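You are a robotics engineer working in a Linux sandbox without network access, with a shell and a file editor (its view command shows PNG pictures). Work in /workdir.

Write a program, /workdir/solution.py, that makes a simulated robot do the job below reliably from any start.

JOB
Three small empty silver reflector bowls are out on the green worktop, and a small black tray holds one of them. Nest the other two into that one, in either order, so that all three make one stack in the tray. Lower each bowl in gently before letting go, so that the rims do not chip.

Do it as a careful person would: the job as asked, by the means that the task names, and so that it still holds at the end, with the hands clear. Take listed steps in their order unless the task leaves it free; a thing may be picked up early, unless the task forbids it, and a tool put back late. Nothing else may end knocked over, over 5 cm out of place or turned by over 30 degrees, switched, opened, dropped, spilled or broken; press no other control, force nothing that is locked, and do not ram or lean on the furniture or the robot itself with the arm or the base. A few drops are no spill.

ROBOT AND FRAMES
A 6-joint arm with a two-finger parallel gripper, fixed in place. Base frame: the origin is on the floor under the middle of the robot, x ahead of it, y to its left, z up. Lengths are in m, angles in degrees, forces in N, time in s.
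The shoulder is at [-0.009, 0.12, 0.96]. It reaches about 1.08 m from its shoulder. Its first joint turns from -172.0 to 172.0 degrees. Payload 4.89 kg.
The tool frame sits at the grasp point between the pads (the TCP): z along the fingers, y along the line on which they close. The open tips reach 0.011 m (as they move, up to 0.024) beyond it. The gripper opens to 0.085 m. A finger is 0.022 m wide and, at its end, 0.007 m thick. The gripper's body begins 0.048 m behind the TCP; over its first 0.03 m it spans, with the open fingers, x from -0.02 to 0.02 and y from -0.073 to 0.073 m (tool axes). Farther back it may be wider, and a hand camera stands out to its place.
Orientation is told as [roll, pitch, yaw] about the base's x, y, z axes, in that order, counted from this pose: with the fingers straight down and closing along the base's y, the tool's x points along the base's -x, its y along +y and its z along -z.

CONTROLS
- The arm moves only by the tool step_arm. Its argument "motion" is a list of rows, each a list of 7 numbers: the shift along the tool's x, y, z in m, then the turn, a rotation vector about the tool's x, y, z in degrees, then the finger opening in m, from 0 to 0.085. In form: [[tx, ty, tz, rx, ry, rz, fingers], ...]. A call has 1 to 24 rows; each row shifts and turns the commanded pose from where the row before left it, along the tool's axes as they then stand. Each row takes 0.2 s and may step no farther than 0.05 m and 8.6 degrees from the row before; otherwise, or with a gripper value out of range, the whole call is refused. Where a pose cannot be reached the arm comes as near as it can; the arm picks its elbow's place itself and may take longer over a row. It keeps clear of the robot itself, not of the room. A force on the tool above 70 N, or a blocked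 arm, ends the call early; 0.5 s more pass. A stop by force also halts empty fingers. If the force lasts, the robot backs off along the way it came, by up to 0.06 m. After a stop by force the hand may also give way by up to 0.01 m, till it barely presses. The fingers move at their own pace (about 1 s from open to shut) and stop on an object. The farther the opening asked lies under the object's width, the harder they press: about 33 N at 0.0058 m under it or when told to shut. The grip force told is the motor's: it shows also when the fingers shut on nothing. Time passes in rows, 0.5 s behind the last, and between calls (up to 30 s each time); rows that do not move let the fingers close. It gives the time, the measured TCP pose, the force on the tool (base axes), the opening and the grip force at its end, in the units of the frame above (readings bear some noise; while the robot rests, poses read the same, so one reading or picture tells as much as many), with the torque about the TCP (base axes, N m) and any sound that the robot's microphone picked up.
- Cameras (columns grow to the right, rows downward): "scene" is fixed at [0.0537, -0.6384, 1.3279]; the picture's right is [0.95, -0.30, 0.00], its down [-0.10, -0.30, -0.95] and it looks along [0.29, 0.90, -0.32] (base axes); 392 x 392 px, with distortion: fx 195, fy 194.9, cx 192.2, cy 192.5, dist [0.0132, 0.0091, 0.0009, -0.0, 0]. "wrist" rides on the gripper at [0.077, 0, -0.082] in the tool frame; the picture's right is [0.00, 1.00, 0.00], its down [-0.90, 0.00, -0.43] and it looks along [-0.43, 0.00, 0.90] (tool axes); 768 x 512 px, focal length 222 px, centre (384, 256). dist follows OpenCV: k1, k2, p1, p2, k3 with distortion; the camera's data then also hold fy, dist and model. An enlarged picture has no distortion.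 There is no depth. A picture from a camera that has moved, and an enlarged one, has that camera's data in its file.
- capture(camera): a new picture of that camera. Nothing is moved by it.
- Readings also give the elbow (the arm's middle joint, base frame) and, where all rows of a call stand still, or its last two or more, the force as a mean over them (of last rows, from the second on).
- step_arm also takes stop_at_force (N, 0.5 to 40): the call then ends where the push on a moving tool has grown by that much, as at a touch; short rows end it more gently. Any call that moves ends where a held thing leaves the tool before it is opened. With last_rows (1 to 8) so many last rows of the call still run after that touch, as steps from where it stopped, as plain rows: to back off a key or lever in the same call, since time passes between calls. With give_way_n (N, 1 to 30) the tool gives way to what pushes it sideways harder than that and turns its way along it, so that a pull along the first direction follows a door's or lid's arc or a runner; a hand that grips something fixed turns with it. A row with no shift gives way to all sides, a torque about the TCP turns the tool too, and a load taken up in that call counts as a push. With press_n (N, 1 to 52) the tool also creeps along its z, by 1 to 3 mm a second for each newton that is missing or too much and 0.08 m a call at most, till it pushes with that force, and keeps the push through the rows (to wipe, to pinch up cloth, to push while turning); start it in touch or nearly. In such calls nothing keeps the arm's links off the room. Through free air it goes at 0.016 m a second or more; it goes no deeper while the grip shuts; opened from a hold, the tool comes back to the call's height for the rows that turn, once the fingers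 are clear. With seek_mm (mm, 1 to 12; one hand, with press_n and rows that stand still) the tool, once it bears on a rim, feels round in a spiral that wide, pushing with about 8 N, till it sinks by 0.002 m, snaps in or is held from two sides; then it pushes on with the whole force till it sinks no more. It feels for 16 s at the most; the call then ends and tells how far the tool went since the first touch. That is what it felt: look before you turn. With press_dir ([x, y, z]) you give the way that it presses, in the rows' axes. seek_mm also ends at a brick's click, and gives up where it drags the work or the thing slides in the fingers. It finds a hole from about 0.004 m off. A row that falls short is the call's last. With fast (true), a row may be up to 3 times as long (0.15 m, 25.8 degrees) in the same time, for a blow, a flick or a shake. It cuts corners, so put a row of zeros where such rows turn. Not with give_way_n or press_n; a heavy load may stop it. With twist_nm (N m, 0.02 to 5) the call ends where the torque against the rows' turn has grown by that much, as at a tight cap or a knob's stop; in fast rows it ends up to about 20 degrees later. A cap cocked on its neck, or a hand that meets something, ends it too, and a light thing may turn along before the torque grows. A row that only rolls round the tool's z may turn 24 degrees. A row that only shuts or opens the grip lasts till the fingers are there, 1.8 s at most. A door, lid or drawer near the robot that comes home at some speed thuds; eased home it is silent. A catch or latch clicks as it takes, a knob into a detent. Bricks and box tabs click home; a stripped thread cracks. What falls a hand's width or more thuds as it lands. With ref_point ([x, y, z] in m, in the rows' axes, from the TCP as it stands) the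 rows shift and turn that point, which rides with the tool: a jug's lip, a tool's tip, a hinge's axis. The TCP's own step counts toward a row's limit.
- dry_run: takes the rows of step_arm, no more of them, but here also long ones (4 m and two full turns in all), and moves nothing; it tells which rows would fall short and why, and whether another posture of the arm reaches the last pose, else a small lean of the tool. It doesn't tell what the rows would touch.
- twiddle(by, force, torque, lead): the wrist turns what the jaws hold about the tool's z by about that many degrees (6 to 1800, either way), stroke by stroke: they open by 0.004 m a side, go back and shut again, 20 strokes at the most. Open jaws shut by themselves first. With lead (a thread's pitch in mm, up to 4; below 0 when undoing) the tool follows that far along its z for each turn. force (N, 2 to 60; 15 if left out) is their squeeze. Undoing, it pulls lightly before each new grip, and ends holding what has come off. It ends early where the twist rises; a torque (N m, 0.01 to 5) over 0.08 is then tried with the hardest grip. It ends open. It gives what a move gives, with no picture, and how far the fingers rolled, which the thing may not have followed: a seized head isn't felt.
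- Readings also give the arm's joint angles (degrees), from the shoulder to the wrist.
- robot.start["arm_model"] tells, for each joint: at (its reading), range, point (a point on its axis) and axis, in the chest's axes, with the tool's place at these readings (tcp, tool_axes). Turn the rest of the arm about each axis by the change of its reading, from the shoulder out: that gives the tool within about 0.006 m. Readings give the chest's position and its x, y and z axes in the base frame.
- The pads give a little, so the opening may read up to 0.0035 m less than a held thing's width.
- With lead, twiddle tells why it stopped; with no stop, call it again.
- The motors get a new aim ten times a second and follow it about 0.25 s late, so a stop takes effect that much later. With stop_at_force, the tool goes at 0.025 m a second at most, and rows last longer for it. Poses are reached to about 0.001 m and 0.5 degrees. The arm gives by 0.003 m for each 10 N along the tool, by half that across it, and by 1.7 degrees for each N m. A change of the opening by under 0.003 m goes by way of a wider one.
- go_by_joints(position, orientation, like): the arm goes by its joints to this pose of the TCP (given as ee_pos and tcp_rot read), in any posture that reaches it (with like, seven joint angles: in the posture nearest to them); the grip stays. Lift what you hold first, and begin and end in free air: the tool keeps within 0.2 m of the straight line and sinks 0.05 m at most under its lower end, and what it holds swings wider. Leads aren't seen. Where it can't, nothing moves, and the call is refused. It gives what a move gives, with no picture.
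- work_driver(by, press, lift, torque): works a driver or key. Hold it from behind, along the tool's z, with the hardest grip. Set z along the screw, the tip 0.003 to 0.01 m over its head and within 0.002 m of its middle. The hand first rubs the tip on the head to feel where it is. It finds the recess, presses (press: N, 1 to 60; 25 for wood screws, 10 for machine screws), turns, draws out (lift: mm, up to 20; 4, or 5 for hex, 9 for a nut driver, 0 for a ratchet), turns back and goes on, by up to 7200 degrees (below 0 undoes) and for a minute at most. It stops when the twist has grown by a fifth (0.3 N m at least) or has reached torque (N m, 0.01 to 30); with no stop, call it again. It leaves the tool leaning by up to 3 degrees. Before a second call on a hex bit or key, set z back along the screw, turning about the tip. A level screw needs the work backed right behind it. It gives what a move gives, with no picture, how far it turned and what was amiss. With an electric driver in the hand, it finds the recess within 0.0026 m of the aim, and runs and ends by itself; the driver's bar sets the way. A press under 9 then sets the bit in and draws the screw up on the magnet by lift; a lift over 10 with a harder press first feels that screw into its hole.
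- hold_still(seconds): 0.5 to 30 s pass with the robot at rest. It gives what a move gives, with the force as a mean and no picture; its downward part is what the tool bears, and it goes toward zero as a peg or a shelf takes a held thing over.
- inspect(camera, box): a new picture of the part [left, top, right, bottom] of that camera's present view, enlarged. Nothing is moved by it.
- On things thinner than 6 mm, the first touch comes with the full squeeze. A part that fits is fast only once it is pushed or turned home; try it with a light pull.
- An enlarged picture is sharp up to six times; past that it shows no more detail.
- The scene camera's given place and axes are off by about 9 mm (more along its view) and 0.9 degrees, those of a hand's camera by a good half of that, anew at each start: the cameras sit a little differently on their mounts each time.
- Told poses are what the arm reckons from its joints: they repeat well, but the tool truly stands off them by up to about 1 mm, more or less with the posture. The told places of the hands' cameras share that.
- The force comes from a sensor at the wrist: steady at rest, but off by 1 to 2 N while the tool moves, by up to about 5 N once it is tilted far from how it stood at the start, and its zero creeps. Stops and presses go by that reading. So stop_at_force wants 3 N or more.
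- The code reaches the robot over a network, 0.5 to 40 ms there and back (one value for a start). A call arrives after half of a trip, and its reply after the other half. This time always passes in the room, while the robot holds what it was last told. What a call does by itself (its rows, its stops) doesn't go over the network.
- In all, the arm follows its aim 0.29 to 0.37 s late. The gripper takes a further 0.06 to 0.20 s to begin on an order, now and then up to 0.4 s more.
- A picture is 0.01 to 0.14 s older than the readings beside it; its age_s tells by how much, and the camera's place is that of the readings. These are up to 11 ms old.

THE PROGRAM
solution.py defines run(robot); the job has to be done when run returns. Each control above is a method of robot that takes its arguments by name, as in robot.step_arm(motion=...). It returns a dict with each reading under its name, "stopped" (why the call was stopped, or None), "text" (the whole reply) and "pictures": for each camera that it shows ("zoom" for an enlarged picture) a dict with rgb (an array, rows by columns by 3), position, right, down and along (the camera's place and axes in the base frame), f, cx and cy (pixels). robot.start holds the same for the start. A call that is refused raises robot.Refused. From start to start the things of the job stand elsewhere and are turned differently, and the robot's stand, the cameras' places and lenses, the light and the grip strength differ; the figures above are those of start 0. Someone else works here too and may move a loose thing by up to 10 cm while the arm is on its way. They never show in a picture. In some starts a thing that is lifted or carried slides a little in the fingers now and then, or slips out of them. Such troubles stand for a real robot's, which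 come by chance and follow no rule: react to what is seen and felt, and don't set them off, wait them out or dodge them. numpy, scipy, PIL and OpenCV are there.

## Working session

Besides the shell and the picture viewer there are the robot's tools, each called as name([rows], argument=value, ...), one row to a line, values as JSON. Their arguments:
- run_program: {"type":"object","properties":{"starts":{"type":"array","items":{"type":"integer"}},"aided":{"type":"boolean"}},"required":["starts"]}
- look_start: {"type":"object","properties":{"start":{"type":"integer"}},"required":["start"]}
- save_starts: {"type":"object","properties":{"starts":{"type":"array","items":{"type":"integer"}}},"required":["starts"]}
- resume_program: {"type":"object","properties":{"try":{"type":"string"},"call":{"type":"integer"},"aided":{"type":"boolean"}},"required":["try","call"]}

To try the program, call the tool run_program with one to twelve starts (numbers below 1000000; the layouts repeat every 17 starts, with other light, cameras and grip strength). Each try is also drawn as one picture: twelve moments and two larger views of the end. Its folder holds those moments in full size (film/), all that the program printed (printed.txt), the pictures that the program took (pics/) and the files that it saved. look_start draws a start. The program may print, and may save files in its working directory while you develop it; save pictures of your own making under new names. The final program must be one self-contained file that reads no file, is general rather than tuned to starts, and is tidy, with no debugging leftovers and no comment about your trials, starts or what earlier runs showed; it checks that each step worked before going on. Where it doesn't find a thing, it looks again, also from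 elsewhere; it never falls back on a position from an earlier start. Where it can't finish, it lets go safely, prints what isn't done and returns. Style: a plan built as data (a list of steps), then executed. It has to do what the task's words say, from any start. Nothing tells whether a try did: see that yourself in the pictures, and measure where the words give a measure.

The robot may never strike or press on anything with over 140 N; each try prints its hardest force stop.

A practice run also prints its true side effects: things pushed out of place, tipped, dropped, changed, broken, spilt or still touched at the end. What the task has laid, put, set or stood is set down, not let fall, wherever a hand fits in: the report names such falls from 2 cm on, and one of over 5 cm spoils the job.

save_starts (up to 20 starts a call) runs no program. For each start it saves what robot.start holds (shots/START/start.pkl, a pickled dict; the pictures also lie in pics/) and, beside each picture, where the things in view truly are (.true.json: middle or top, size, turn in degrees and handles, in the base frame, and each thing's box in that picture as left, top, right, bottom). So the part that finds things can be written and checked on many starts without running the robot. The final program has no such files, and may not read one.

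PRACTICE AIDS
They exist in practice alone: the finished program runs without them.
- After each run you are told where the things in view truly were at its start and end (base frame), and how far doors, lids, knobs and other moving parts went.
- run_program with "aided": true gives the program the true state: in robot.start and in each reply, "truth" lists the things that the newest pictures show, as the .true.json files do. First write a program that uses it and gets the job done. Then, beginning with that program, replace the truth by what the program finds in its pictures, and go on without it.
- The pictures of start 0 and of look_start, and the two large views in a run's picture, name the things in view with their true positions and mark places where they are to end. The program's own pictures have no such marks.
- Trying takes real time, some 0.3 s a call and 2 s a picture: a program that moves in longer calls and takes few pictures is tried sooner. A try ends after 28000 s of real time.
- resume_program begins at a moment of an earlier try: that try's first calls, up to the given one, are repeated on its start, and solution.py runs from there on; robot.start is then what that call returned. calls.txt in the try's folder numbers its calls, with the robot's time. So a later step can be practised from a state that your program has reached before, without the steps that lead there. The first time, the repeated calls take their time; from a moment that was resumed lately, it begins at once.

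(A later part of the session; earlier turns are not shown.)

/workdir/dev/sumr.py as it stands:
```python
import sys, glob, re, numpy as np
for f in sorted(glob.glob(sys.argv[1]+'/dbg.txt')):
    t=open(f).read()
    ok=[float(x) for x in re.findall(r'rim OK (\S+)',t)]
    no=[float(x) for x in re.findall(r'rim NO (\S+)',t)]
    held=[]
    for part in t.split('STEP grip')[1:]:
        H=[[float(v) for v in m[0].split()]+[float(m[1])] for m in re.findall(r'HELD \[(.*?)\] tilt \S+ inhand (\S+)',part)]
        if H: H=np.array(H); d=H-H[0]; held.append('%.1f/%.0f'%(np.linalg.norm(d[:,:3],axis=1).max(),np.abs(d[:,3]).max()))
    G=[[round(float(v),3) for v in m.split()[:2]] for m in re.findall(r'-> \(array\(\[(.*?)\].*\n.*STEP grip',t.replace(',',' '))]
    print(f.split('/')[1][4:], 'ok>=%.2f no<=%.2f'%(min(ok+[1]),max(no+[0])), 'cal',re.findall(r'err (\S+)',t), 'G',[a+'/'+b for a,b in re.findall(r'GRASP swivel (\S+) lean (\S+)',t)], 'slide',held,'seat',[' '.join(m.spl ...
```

run_program(starts=[116,117,118,119,120,121,122,123,124,125])

```text
start 116: the program ran to its end; ended at 203 s after 138 calls; force stops 0; side effects: none; picture: runs/009_start116/film.png
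truly, at the start (base frame, m): reflector middle [0.527, 0.622, 0.773], turned 102.0 degrees; reflector middle [0.687, 0.665, 0.773], turned 5.0 degrees
truly, at the end (base frame, m): reflector middle [0.527, 0.622, 0.773], turned 102.0 degrees; reflector middle [0.722, 0.579, 0.777], turned -45.0 degrees; reflector middle [0.664, 0.65, 0.773], turned -57.0 degrees; bit box middle [0.723, 0.578, 0.771], turned -45.0 degrees; unscrewed torch middle [0.806, 0.792, 0.783], turned -44.0 degrees; green-ringed torch middle [0.884, 0.721, 0.783], turned -47.0 degrees; unscrewed torch middle [0.746, 0.852, 0.783], turned -49.0 degrees; yellow-ringed torch middle [0.944, 0.661, 0.783], turned 138.0 degrees; unscrewed torch middle [0.686, 0.912, 0.783], turned -41.0 degrees; lens ring middle [0.852, 0.965, 0.767], turned -45.0 degrees; wiping cloth middle [1.041, 0.525, 0.761], its own corners [[0.945, 0.522, 0.761], [1.04, 0.439, 0.763], [1.13, 0.525, 0.764], [1.036, 0.609, 0.762]], 100% lying open
truly, parts that move: yellow-ringed torch plug slider slides from 0 (shut) to 16 (open) mm: 0 at the start, 0 to 0 on the way, 0 at the end; yellow-ringed torch switch slides from 0 (shut) to 5 (open) mm: -0 at the start, -0 to -0 on the way, -0 at the end; torch plug slider slides from 0 (shut) to 16 (open) mm: 0 at the start, 0 to 0 on the way, 0 at the end; green-ringed torch plug slider slides from 0 (shut) to 16 (open) mm: 0 at the start, 0 to 0 on the way, 0 at the end
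Could not carry bowl 2 to the tray: the bowl did not get there.
Could not set the fingers round bowl 2: the arm was stopped on its way.
Could not set the fingers round bowl 2: the arm was stopped on its way.
Could not set the fingers round bowl 2: a finger met something.
Could not set the fingers round bowl 2: the arm was stopped on its way.
Could not set the fingers round bowl 2: the arm was stopped on its way.
Could not set the fingers round bowl 2: the arm was stopped on its way.
Could not set the fingers round bowl 2: the arm was stopped on its way.
Could not set the fingers round bowl 2: the arm was stopped on its way.
Could not set the fingers round bowl 2: a finger met something.
Could not carry bowl 2 to the tray: the place is out of reach.
Could not count the bowls in the tray: the arm was stopped on its way.
Not done: 2 of the loose bowls are not nested in the tray.

start 117: the program ran to its end; ended at 106 s after 107 calls; force stops 0; side effects: none; picture: runs/009_start117/film.png
truly, at the start (base frame, m): reflector middle [0.445, 0.815, 0.773], turned -19.0 degrees; reflector middle [0.651, 0.58, 0.777], turned -45.0 degrees; reflector middle [0.569, 0.536, 0.773], turned -54.0 degrees
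truly, at the end (base frame, m): reflector middle [0.662, 0.558, 0.791], turned 3.0 degrees; reflector middle [0.662, 0.558, 0.777], turned -27.0 degrees; reflector middle [0.662, 0.558, 0.784], turned -49.0 degrees; bit box middle [0.653, 0.57, 0.771], turned -44.0 degrees; yellow-ringed torch plug slider middle [0.831, 0.614, 0.789], slid to 0.0 (shut 0.0, open 0.016); green-ringed torch middle [0.813, 0.721, 0.783], turned -47.0 degrees; yellow-ringed torch middle [0.873, 0.661, 0.783], turned 138.0 degrees; unscrewed torch middle [0.735, 0.792, 0.783], turned -44.0 degrees; yellow-ringed torch switch middle [0.888, 0.677, 0.804], slid to -0.0 (shut 0.0, open 0.005); unscrewed torch middle [0.675, 0.852, 0.783], turned -49.0 degrees; lens ring middle [0.872, 0.776, 0.791], turned -47.0 degrees; lens ring middle [0.927, 0.721, 0.791], turned 138.0 degrees; wiping cloth middle [0.97, 0.525, 0.761], its own corners [[0.874, 0.522, 0.761], [0.969, 0.439, 0.763], [1.059, 0.525, 0.764], [0.966, 0.609, 0.762]], 100% lying open; unscrewed torch middle [0.615, 0.912, 0.783], turned -41.0 degrees; lens ring middle [0.781, 0.965, 0.767], turned -45.0 degrees
truly, parts that move: yellow-ringed torch plug slider slides from 0 (shut) to 16 (open) mm: 0 at the start, 0 to 0 on the way, 0 at the end; yellow-ringed torch switch slides from 0 (shut) to 5 (open) mm: -0 at the start, -0 to -0 on the way, -0 at the end; tester power switch turns from -12 (shut) to 12 (open) degrees: -12 at the start, -12 to -12 on the way, -12 at the end; green-ringed torch plug slider slides from 0 (shut) to 16 (open) mm: 0 at the start, 0 to 0 on the way, 0 at the end; torch plug slider slides from 0 (shut) to 16 (open) mm: 0 at the start, 0 to 0 on the way, 0 at the end
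Could not carry bowl 2 to the tray: the bowl did not get there.
Could not carry bowl 2 to the tray: the stack is not as it was.
All 3 bowls are nested in the tray.

start 118: the program ran to its end; ended at 93 s after 91 calls; force stops 0; side effects: none; picture: runs/009_start118/film.png
truly, at the start (base frame, m): reflector middle [0.567, 0.642, 0.773], turned -81.0 degrees; reflector middle [0.651, 0.58, 0.777], turned -45.0 degrees; reflector middle [0.61, 0.454, 0.773], turned -158.0 degrees; bit box middle [0.651, 0.58, 0.771], turned -45.0 degrees
truly, at the end (base frame, m): reflector middle [0.651, 0.579, 0.784], turned -43.0 degrees; reflector middle [0.651, 0.579, 0.777], turned -44.0 degrees; reflector middle [0.651, 0.579, 0.791], turned -163.0 degrees; bit box middle [0.651, 0.58, 0.771], turned -45.0 degrees; green-ringed torch middle [0.813, 0.721, 0.783], turned -47.0 degrees; unscrewed torch middle [0.735, 0.792, 0.783], turned -44.0 degrees; yellow-ringed torch middle [0.873, 0.661, 0.783], turned 138.0 degrees; yellow-ringed torch switch middle [0.888, 0.677, 0.804], slid to -0.0 (shut 0.0, open 0.005); unscrewed torch middle [0.675, 0.852, 0.783], turned -49.0 degrees; lens ring middle [0.872, 0.776, 0.791], turned -47.0 degrees; lens ring middle [0.927, 0.721, 0.791], turned 138.0 degrees; unscrewed torch middle [0.615, 0.912, 0.783], turned -41.0 degrees; wiping cloth middle [0.97, 0.525, 0.761], its own corners [[0.874, 0.522, 0.761], [0.969, 0.439, 0.763], [1.059, 0.525, 0.764], [0.966, 0.609, 0.762]], 100% lying open
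truly, parts that move: yellow-ringed torch plug slider slides from 0 (shut) to 16 (open) mm: 0 at the start, 0 to 0 on the way, 0 at the end; yellow-ringed torch switch slides from 0 (shut) to 5 (open) mm: -0 at the start, -0 to -0 on the way, -0 at the end; green-ringed torch plug slider slides from 0 (shut) to 16 (open) mm: 0 at the start, 0 to 0 on the way, 0 at the end
Could not lift bowl 2: the bowl did not come up.
All 3 bowls are nested in the tray.

start 119: the program ran to its end; ended at 103 s after 100 calls; force stops 0; side effects: none; picture: runs/009_start119/film.png
truly, at the start (base frame, m): reflector middle [0.472, 0.8, 0.773], turned -2.0 degrees; reflector middle [0.686, 0.544, 0.777], turned -45.0 degrees; reflector middle [0.748, 0.356, 0.773], turned 65.0 degrees; bit box middle [0.686, 0.544, 0.771], turned -45.0 degrees
truly, at the end (base frame, m): reflector middle [0.686, 0.544, 0.791], turned -24.0 degrees; reflector middle [0.686, 0.545, 0.777], turned -45.0 degrees; reflector middle [0.686, 0.544, 0.784], turned 80.0 degrees; bit box middle [0.686, 0.544, 0.771], turned -45.0 degrees; yellow-ringed torch plug slider middle [0.866, 0.579, 0.789], slid to 0.0 (shut 0.0, open 0.016); green-ringed torch middle [0.848, 0.686, 0.783], turned -47.0 degrees; unscrewed torch middle [0.771, 0.757, 0.783], turned -44.0 degrees; yellow-ringed torch middle [0.909, 0.626, 0.783], turned 138.0 degrees; yellow-ringed torch switch middle [0.923, 0.642, 0.804], slid to -0.0 (shut 0.0, open 0.005); unscrewed torch middle [0.711, 0.817, 0.783], turned -49.0 degrees; lens ring middle [0.907, 0.741, 0.791], turned -47.0 degrees; lens ring middle [0.962, 0.685, 0.791], turned 138.0 degrees; unscrewed torch middle [0.65, 0.877, 0.783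], turned -41.0 degrees; wiping cloth middle [1.006, 0.49, 0.761], its own corners [[0.909, 0.487, 0.761], [1.005, 0.404, 0.763], [1.095, 0.49, 0.764], [1.001, 0.574, 0.762]], 100% lying open; lens ring middle [0.817, 0.93, 0.767], turned -45.0 degrees
truly, parts that move: yellow-ringed torch plug slider slides from 0 (shut) to 16 (open) mm: 0 at the start, 0 to 0 on the way, 0 at the end; yellow-ringed torch switch slides from 0 (shut) to 5 (open) mm: -0 at the start, -0 to -0 on the way, -0 at the end; torch plug slider slides from 0 (shut) to 16 (open) mm: 0 at the start, 0 to 0 on the way, 0 at the end; green-ringed torch plug slider slides from 0 (shut) to 16 (open) mm: 0 at the start, 0 to 0 on the way, 0 at the end
Could not carry bowl 3 to the tray: the bowl did not get there.
All 3 bowls are nested in the tray.

start 120: the program ran to its end; ended at 921 s after 661 calls; force stops 0; side effects: loose reflector on the floor; loose reflector was dropped, not set down; picture: runs/009_start120/film.png
truly, at the start (base frame, m): reflector middle [0.424, 0.715, 0.773], turned 70.0 degrees; reflector middle [0.686, 0.544, 0.777], turned -45.0 degrees; reflector middle [0.766, 0.384, 0.773], turned 3.0 degrees
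truly, at the end (base frame, m): reflector middle [0.682, 0.46, 0.013], turned 2.0 degrees; reflector middle [0.686, 0.544, 0.784], turned 16.0 degrees
truly, parts that move: yellow-ringed torch plug slider slides from 0 (shut) to 16 (open) mm: 0 at the start, 0 to 0 on the way, 0 at the end; yellow-ringed torch switch slides from 0 (shut) to 5 (open) mm: -0 at the start, -0 to -0 on the way, -0 at the end; torch plug slider slides from 0 (shut) to 16 (open) mm: 0 at the start, 0 to 0 on the way, 0 at the end; green-ringed torch plug slider slides from 0 (shut) to 16 (open) mm: 0 at the start, 0 to 0 on the way, 0 at the end; tester power switch turns from -12 (shut) to 12 (open) degrees: -12 at the start, -12 to -12 on the way, -12 at the end
Could not lower bowl 3 into the stack: slipped.
Could not find bowl 3: it is nowhere to be seen.
Could not find bowl 3: it is nowhere to be seen.
Could not find bowl 3: the arm was stopped on its way.
Could not find bowl 3: it is nowhere to be seen.
Could not find bowl 3: it is nowhere to be seen.
Could not find bowl 3: the arm was stopped on its way.
Could not find bowl 3: it is nowhere to be seen.
Could not find bowl 3: it is nowhere to be seen.
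Could not find bowl 3: the arm was stopped on its way.
Could not find bowl 3: it is nowhere to be seen.
Could not find bowl 3: it is nowhere to be seen.
Not done: 1 of the loose bowls are not nested in the tray.

start 121: the program ran to its end; ended at 135 s after 116 calls; force stops 0; side effects: none; picture: runs/009_start121/film.png
truly, at the start (base frame, m): reflector middle [0.497, 0.823, 0.773], turned 159.0 degrees; reflector middle [0.686, 0.545, 0.777], turned -45.0 degrees; reflector middle [0.722, 0.362, 0.773], turned -57.0 degrees
truly, at the end (base frame, m): reflector middle [0.687, 0.544, 0.791], turned 109.0 degrees; reflector middle [0.687, 0.544, 0.777], turned -45.0 degrees; reflector middle [0.687, 0.544, 0.783], turned -45.0 degrees; bit box middle [0.686, 0.545, 0.771], turned -45.0 degrees; yellow-ringed torch plug slider middle [0.866, 0.579, 0.789], slid to 0.0 (shut 0.0, open 0.016); green-ringed torch middle [0.848, 0.686, 0.783], turned -47.0 degrees; unscrewed torch middle [0.77, 0.757, 0.783], turned -44.0 degrees; yellow-ringed torch middle [0.908, 0.626, 0.783], turned 138.0 degrees; yellow-ringed torch switch middle [0.923, 0.642, 0.804], slid to -0.0 (shut 0.0, open 0.005); unscrewed torch middle [0.71, 0.817, 0.783], turned -49.0 degrees; lens ring middle [0.907, 0.741, 0.791], turned -47.0 degrees; lens ring middle [0.962, 0.686, 0.791], turned 138.0 degrees; unscrewed torch middle [0.65, 0.877, 0.783], turned -41.0 degrees; wiping cloth middle [1.006, 0.49, 0.761], its own corners [[0.909, 0.487, 0.761], [1.004, 0.404, 0.763], [1.095, 0.49, 0.764], [1.001, 0.574, 0.762]], 100% lying open; lens ring middle [0.816, 0.93, 0.767], turned -45.0 degrees
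truly, parts that move: yellow-ringed torch plug slider slides from 0 (shut) to 16 (open) mm: 0 at the start, 0 to 0 on the way, 0 at the end; yellow-ringed torch switch slides from 0 (shut) to 5 (open) mm: -0 at the start, -0 to -0 on the way, -0 at the end; green-ringed torch plug slider slides from 0 (shut) to 16 (open) mm: 0 at the start, 0 to 0 on the way, 0 at the end; tester power switch turns from -12 (shut) to 12 (open) degrees: -12 at the start, -12 to -12 on the way, -12 at the end
Could not lower bowl 3 into the stack: slipped.
All 3 bowls are nested in the tray.

start 122: the program ran to its end; ended at 550 s after 360 calls; force stops 0; side effects: none; picture: runs/009_start122/film.png
truly, at the start (base frame, m): reflector middle [0.622, 0.68, 0.773], turned -88.0 degrees; reflector middle [0.686, 0.615, 0.777], turned -45.0 degrees; reflector middle [0.895, 0.5, 0.773], turned -104.0 degrees
truly, at the end (base frame, m): reflector middle [0.659, 0.533, 0.773], turned -55.0 degrees; reflector middle [0.685, 0.615, 0.777], turned -46.0 degrees; reflector middle [0.685, 0.615, 0.783], turned -91.0 degrees; bit box middle [0.686, 0.616, 0.771], turned -45.0 degrees; yellow-ringed torch plug slider middle [0.866, 0.65, 0.789], slid to 0.0 (shut 0.0, open 0.016); green-ringed torch middle [0.848, 0.757, 0.783], turned -47.0 degrees; yellow-ringed torch middle [0.908, 0.697, 0.783], turned 138.0 degrees; unscrewed torch middle [0.77, 0.828, 0.783], turned -44.0 degrees; wiping cloth middle [1.006, 0.561, 0.761], its own corners [[0.909, 0.558, 0.761], [1.004, 0.475, 0.763], [1.095, 0.561, 0.764], [1.001, 0.645, 0.762]], 100% lying open; unscrewed torch middle [0.71, 0.888, 0.783], turned -49.0 degrees; unscrewed torch middle [0.65, 0.948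, 0.783], turned -41.0 degrees
truly, parts that move: yellow-ringed torch plug slider slides from 0 (shut) to 16 (open) mm: 0 at the start, 0 to 0 on the way, 0 at the end; yellow-ringed torch switch slides from 0 (shut) to 5 (open) mm: -0 at the start, -0 to -0 on the way, -0 at the end; green-ringed torch plug slider slides from 0 (shut) to 16 (open) mm: 0 at the start, 0 to 0 on the way, 0 at the end
Could not lower bowl 2 into the stack: slipped.
Could not lift bowl 2: the bowl lies badly in the fingers.
Could not lift bowl 2: the bowl lies badly in the fingers.
Could not set the fingers round bowl 3: no grasp on the bowl is in reach.
Could not lift bowl 3: the bowl lies badly in the fingers.
Could not lift bowl 3: the bowl lies badly in the fingers.
Could not set the fingers round bowl 3: no grasp on the bowl is in reach.
Could not set the fingers round bowl 3: no grasp on the bowl is in reach.
Could not set the fingers round bowl 3: no grasp on the bowl is in reach.
Could not set the fingers round bowl 3: no grasp on the bowl is in reach.
Could not set the fingers round bowl 3: no grasp on the bowl is in reach.
Could not lift bowl 3: the bowl lies badly in the fingers.
Not done: 1 of the loose bowls are not nested in the tray.

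start 123: the program ran to its end; ended at 995 s after 675 calls; force stops 0; side effects: none; picture: runs/009_start123/film.png
truly, at the start (base frame, m): reflector middle [0.5, 0.825, 0.773], turned -15.0 degrees; reflector middle [0.686, 0.615, 0.777], turned -45.0 degrees; reflector middle [0.778, 0.402, 0.773], turned -75.0 degrees
truly, at the end (base frame, m): reflector middle [0.616, 0.719, 0.773], turned -36.0 degrees; reflector middle [0.686, 0.615, 0.777], turned -45.0 degrees; reflector middle [0.686, 0.615, 0.784], turned -60.0 degrees; bit box middle [0.686, 0.615, 0.771], turned -45.0 degrees; unscrewed torch middle [0.771, 0.827, 0.783], turned -44.0 degrees; unscrewed torch middle [0.711, 0.887, 0.783], turned -49.0 degrees; unscrewed torch middle [0.65, 0.947, 0.783], turned -41.0 degrees; green-ringed torch middle [0.848, 0.757, 0.783], turned -47.0 degrees; yellow-ringed torch plug slider middle [0.866, 0.65, 0.789], slid to 0.0 (shut 0.0, open 0.016); yellow-ringed torch middle [0.909, 0.696, 0.783], turned 138.0 degrees; yellow-ringed torch switch middle [0.923, 0.713, 0.804], slid to -0.0 (shut 0.0, open 0.005); lens ring middle [0.817, 1.001, 0.767], turned -45.0 degrees; lens ring middle [0.962, 0.756, 0.791], turned 138.0 degrees; lens ring middle [0.764, 1.054, 0.767], turned -45.0 degrees; wiping cloth middle [1.006, 0.561, 0.761], its own corners [[0.909, 0.558, 0.761], [1.005, 0.474, 0.763], [1.095, 0.56, 0.764], [1.001, 0.645, 0.762]], 100% lying open
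truly, parts that move: yellow-ringed torch plug slider slides from 0 (shut) to 16 (open) mm: 0 at the start, 0 to 0 on the way, 0 at the end; yellow-ringed torch switch slides from 0 (shut) to 5 (open) mm: -0 at the start, -0 to -0 on the way, -0 at the end; green-ringed torch plug slider slides from 0 (shut) to 16 (open) mm: 0 at the start, 0 to 0 on the way, 0 at the end
Could not carry bowl 3 to the tray: the bowl did not get there.
Could not find bowl 3: it is nowhere to be seen.
Could not set the fingers round bowl 3: no grasp on the bowl is in reach.
Could not find bowl 3: it is nowhere to be seen.
Could not find bowl 3: the arm was stopped on its way.
Could not find bowl 3: it is nowhere to be seen.
Could not find bowl 3: it is nowhere to be seen.
Could not set the fingers round bowl 3: no grasp on the bowl is in reach.
Could not find bowl 3: the arm was stopped on its way.
Could not set the fingers round bowl 3: no grasp on the bowl is in reach.
Could not set the fingers round bowl 3: the arm was stopped on its way.
Could not set the fingers round bowl 3: no grasp on the bowl is in reach.
Not done: 1 of the loose bowls are not nested in the tray.

start 124: the program ran to its end; ended at 129 s after 145 calls; force stops 0; side effects: none; picture: runs/009_start124/film.png
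truly, at the start (base frame, m): reflector middle [0.746, 0.586, 0.773], turned 121.0 degrees; reflector middle [0.65, 0.58, 0.777], turned -45.0 degrees; reflector middle [0.555, 0.561, 0.773], turned 161.0 degrees
truly, at the end (base frame, m): reflector middle [0.651, 0.58, 0.784], turned 125.0 degrees; reflector middle [0.651, 0.58, 0.777], turned -46.0 degrees; reflector middle [0.545, 0.496, 0.773], turned 113.0 degrees; bit box middle [0.651, 0.58, 0.771], turned -45.0 degrees; green-ringed torch middle [0.813, 0.722, 0.783], turned -47.0 degrees; unscrewed torch middle [0.735, 0.792, 0.783], turned -44.0 degrees; yellow-ringed torch middle [0.873, 0.661, 0.783], turned 138.0 degrees; unscrewed torch middle [0.675, 0.852, 0.783], turned -49.0 degrees; unscrewed torch middle [0.615, 0.912, 0.783], turned -41.0 degrees; lens ring middle [0.871, 0.777, 0.791], turned -47.0 degrees
truly, parts that move: yellow-ringed torch plug slider slides from 0 (shut) to 16 (open) mm: 0 at the start, 0 to 0 on the way, 0 at the end; yellow-ringed torch switch slides from 0 (shut) to 5 (open) mm: -0 at the start, -0 to -0 on the way, -0 at the end; tester power switch turns from -12 (shut) to 12 (open) degrees: -12 at the start, -12 to -12 on the way, -12 at the end; green-ringed torch plug slider slides from 0 (shut) to 16 (open) mm: 0 at the start, 0 to 0 on the way, 0 at the end
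Could not carry bowl 3 to the tray: the bowl did not get there.
Could not set the fingers round bowl 3: no grasp on the bowl is in reach.
Could not set the fingers round bowl 3: no grasp on the bowl is in reach.
Could not set the fingers round bowl 3: no grasp on the bowl is in reach.
Could not set the fingers round bowl 3: no grasp on the bowl is in reach.
Could not set the fingers round bowl 3: no grasp on the bowl is in reach.
Could not set the fingers round bowl 3: no grasp on the bowl is in reach.
Could not set the fingers round bowl 3: no grasp on the bowl is in reach.
Could not set the fingers round bowl 3: no grasp on the bowl is in reach.
Could not set the fingers round bowl 3: no grasp on the bowl is in reach.
Could not set the fingers round bowl 3: no grasp on the bowl is in reach.
Could not set the fingers round bowl 3: no grasp on the bowl is in reach.
Not done: 1 of the loose bowls are not nested in the tray.

start 125: the program ran to its end; ended at 159 s after 132 calls; force stops 0; side effects: none; picture: runs/009_start125/film.png
truly, at the start (base frame, m): reflector middle [0.44, 0.933, 0.773], turned 121.0 degrees; reflector middle [0.665, 0.472, 0.773], turned -176.0 degrees
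truly, at the end (base frame, m): reflector middle [0.615, 0.615, 0.792], turned 102.0 degrees; reflector middle [0.615, 0.615, 0.777], turned -46.0 degrees; reflector middle [0.615, 0.615, 0.784], turned -65.0 degrees; bit box middle [0.615, 0.615, 0.771], turned -45.0 degrees; green-ringed torch middle [0.777, 0.757, 0.783], turned -47.0 degrees; unscrewed torch middle [0.7, 0.827, 0.783], turned -44.0 degrees; yellow-ringed torch middle [0.838, 0.696, 0.783], turned 138.0 degrees; unscrewed torch middle [0.64, 0.887, 0.783], turned -49.0 degrees; lens ring middle [0.836, 0.812, 0.791], turned -47.0 degrees; lens ring middle [0.892, 0.756, 0.791], turned 138.0 degrees; unscrewed torch middle [0.58, 0.947, 0.783], turned -41.0 degrees; wiping cloth middle [0.935, 0.561, 0.761], its own corners [[0.839, 0.558, 0.761], [0.934, 0.474, 0.763], [1.024, 0.56, 0.764], [0.93, 0.645, 0.762]], 100% lying open; lens ring middle [0.746, 1.001, 0.767], turned -45.0 degrees
truly, parts that move: yellow-ringed torch plug slider slides from 0 (shut) to 16 (open) mm: 0 at the start, 0 to 0 on the way, 0 at the end; yellow-ringed torch switch slides from 0 (shut) to 5 (open) mm: -0 at the start, -0 to -0 on the way, -0 at the end; torch plug slider slides from 0 (shut) to 16 (open) mm: 0 at the start, 0 to 0 on the way, 0 at the end; green-ringed torch plug slider slides from 0 (shut) to 16 (open) mm: 0 at the start, 0 to 0 on the way, 0 at the end; tester power switch turns from -12 (shut) to 12 (open) degrees: -12 at the start, -12 to -12 on the way, -12 at the end
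Could not carry bowl 2 to the tray: the bowl did not get there.
Could not carry bowl 2 to the tray: the bowl lies badly in the fingers.
All 3 bowls are nested in the tray.
```

```bash
cd /workdir && python3 dev/sumr.py 'runs/009*' | cut -c1-600
```

```text
start116 ok>=0.70 no<=0.00 cal ['0.338'] G ['60/8', '149/42', '149/42', '-31/42', '149/42', '149/42', '149/42', '149/42', '149/42', '-31/42', '-31/42'] slide ['0.2/0', '0.7/0'] seat [] L ['1 0.2 0.3', '1 0.2 0.2', '1 0.0 0.2', '1 0.2 0.2', '1 0.0 0.2', '1 0.1 0.2', '1 0.2 0.3', '1 0.3 0.2', '1 0.2 0.3', '1 0.1 0.2'] ['slip_carry 2 0.11', 'the bowl did not get there', 'the arm was stopped on its way', 'the arm was stopped on its way', 'a finger met something', 'the arm was stopped on its way', 'the arm was stopped on its way', 'the arm was stopped on its way', 'the arm was stopped on its way', 
start117 ok>=0.70 no<=0.33 cal ['0.122'] G ['-30/0', '15/0', '-60/0'] slide ['0.4/0', '0.5/0', '0.6/0'] seat ['-0.2 0.2 -0.9'] L ['1 -0.3 0.2', '2 7.3 0.2', '3 14.4 0.3'] ['slip_carry 2 0.77', 'the bowl did not get there', 'the stack is not as it was'] 
start118 ok>=0.80 no<=0.30 cal ['0.146'] G ['-45/0', '-45/0', '0/0'] slide ['0.0/0', '0.6/0', '0.3/0'] seat ['0.7 -0.3 -0.8', '0.1 0.3 -0.6'] L ['1 0.0 0.1', '2 6.4 0.3', '3 13.7 0.2'] ['slip_lift 2', 'the bowl did not come up'] 
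start119 ok>=0.72 no<=0.21 cal ['0.379'] G ['0/0', '0/0', '0/0'] slide ['0.6/0', '0.4/0', '0.7/1'] seat ['0.2 -0. -0.4', '-0.3 0.3 -0.4'] L ['2 6.9 0.5', '2 6.7 0.5', '3 14.1 0.4'] ['slip_carry 3 0.31', 'the bowl did not get there'] 
start120 ok>=0.67 no<=0.39 cal ['0.205'] G ['0/0', '0/0'] slide ['0.6/0', '0.4/0'] seat ['-0.4 -0.2 0.2'] L ['2 7.1 0.1', '2 7.3 0.1', '2 6.8 0.0', '2 7.4 0.1', '2 7.2 0.1', '2 7.1 0.1', '2 7.0 0.1', '2 7.2 0.0', '2 7.1 0.1', '2 7.2 0.1', '2 7.2 0.1', '2 7.4 0.1'] ['slip_near 3 0.041 az 221', 'slipped', 'it is nowhere to be seen', 'it is nowhere to be seen', 'the arm was stopped on its way', 'it is nowhere to be seen', 'it is nowhere to be seen', 'the arm was stopped on its way', 'it is nowhere to be seen', 'it is nowhere to be seen', 'the arm was stopped on its way', 'it is nowhere to be seen
start121 ok>=0.59 no<=0.28 cal ['0.150'] G ['0/0', '0/8', '84/42'] slide ['0.4/1', '2.8/3', '1.4/2'] seat ['0.7 0.1 -0.8', '-0.1 0.1 0.3'] L ['2 6.4 0.2', '2 6.4 0.1', '3 13.9 0.2'] ['slip_near 3 0.034 az 185', 'slipped'] 
start122 ok>=0.52 no<=0.52 cal ['0.266'] G ['0/0', '124/0', '124/0', '0/15', '124/0', '125/0', '125/0'] slide ['0.5/0', '0.2/0', '0.4/0', '0.4/0', '0.4/1', '0.4/0', '0.6/0'] seat ['-1.1 -0.2 -0.9'] L ['1 -0.0 0.1', '1 0.1 0.1', '1 0.1 0.1', '2 6.2 0.3', '2 6.4 0.2', '2 6.5 0.2', '2 6.5 0.2', '2 6.4 0.2', '2 6.7 0.2', '2 6.3 0.3', '2 6.4 0.3', '2 6.4 0.3'] ['slip_near 2 0.045 az 256', 'slipped', 'the bowl lies badly in the fingers', 'the bowl lies badly in the fingers', 'no grasp on the bowl is in reach', 'the bowl lies badly in the fingers', 'the bowl lies badly in the fingers', 'no grasp on t
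start123 ok>=0.53 no<=0.50 cal ['0.274'] G ['0/0', '0/8', '132/7'] slide ['0.6/0', '0.3/0'] seat ['0.3 -0.2 -0.3'] L ['2 7.3 0.1', '2 7.6 0.1', '2 7.3 0.0', '2 7.6 0.2', '2 7.3 0.0', '2 7.3 0.0', '2 7.5 0.1', '2 7.5 0.0', '2 7.4 0.1', '2 7.6 0.0', '2 7.3 0.1', '2 7.5 0.0'] ['slip_carry 3 0.52', 'the bowl did not get there', 'it is nowhere to be seen', 'no grasp on the bowl is in reach', 'it is nowhere to be seen', 'the arm was stopped on its way', 'it is nowhere to be seen', 'it is nowhere to be seen', 'no grasp on the bowl is in reach', 'the arm was stopped on its way', 'no grasp on the bowl 
start124 ok>=0.72 no<=0.00 cal ['0.249'] G ['0/0', '0/0'] slide ['0.7/1', '0.3/0'] seat ['-0. 0.2 -0.6'] L ['2 6.9 0.6', '2 6.9 0.7', '2 7.0 0.6', '2 7.1 0.6', '2 6.8 0.6', '2 7.0 0.6', '2 6.9 0.6', '2 7.0 0.6', '2 7.0 0.6', '2 7.0 0.6', '2 7.0 0.7', '2 7.0 0.6'] ['slip_carry 3 0.32', 'the bowl did not get there', 'no grasp on the bowl is in reach', 'no grasp on the bowl is in reach', 'no grasp on the bowl is in reach', 'no grasp on the bowl is in reach', 'no grasp on the bowl is in reach', 'no grasp on the bowl is in reach', 'no grasp on the bowl is in reach', 'no grasp on the bowl is in reac
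start125 ok>=0.52 no<=0.50 cal ['0.092'] G ['0/0', '-67/42', '0/0', '0/29'] slide ['0.3/0', '7.8/4', '1.1/3', '0.6/0'] seat ['-0.4 -0.1 0.3', '0.4 -0.5 -0.3'] L ['1 -0.3 0.2', '1 -0.2 0.2', '2 6.9 0.2', '3 14.2 0.2'] ['slip_carry 2 0.50', 'the bowl did not get there', 'the bowl lies badly in the fingers'] 
```

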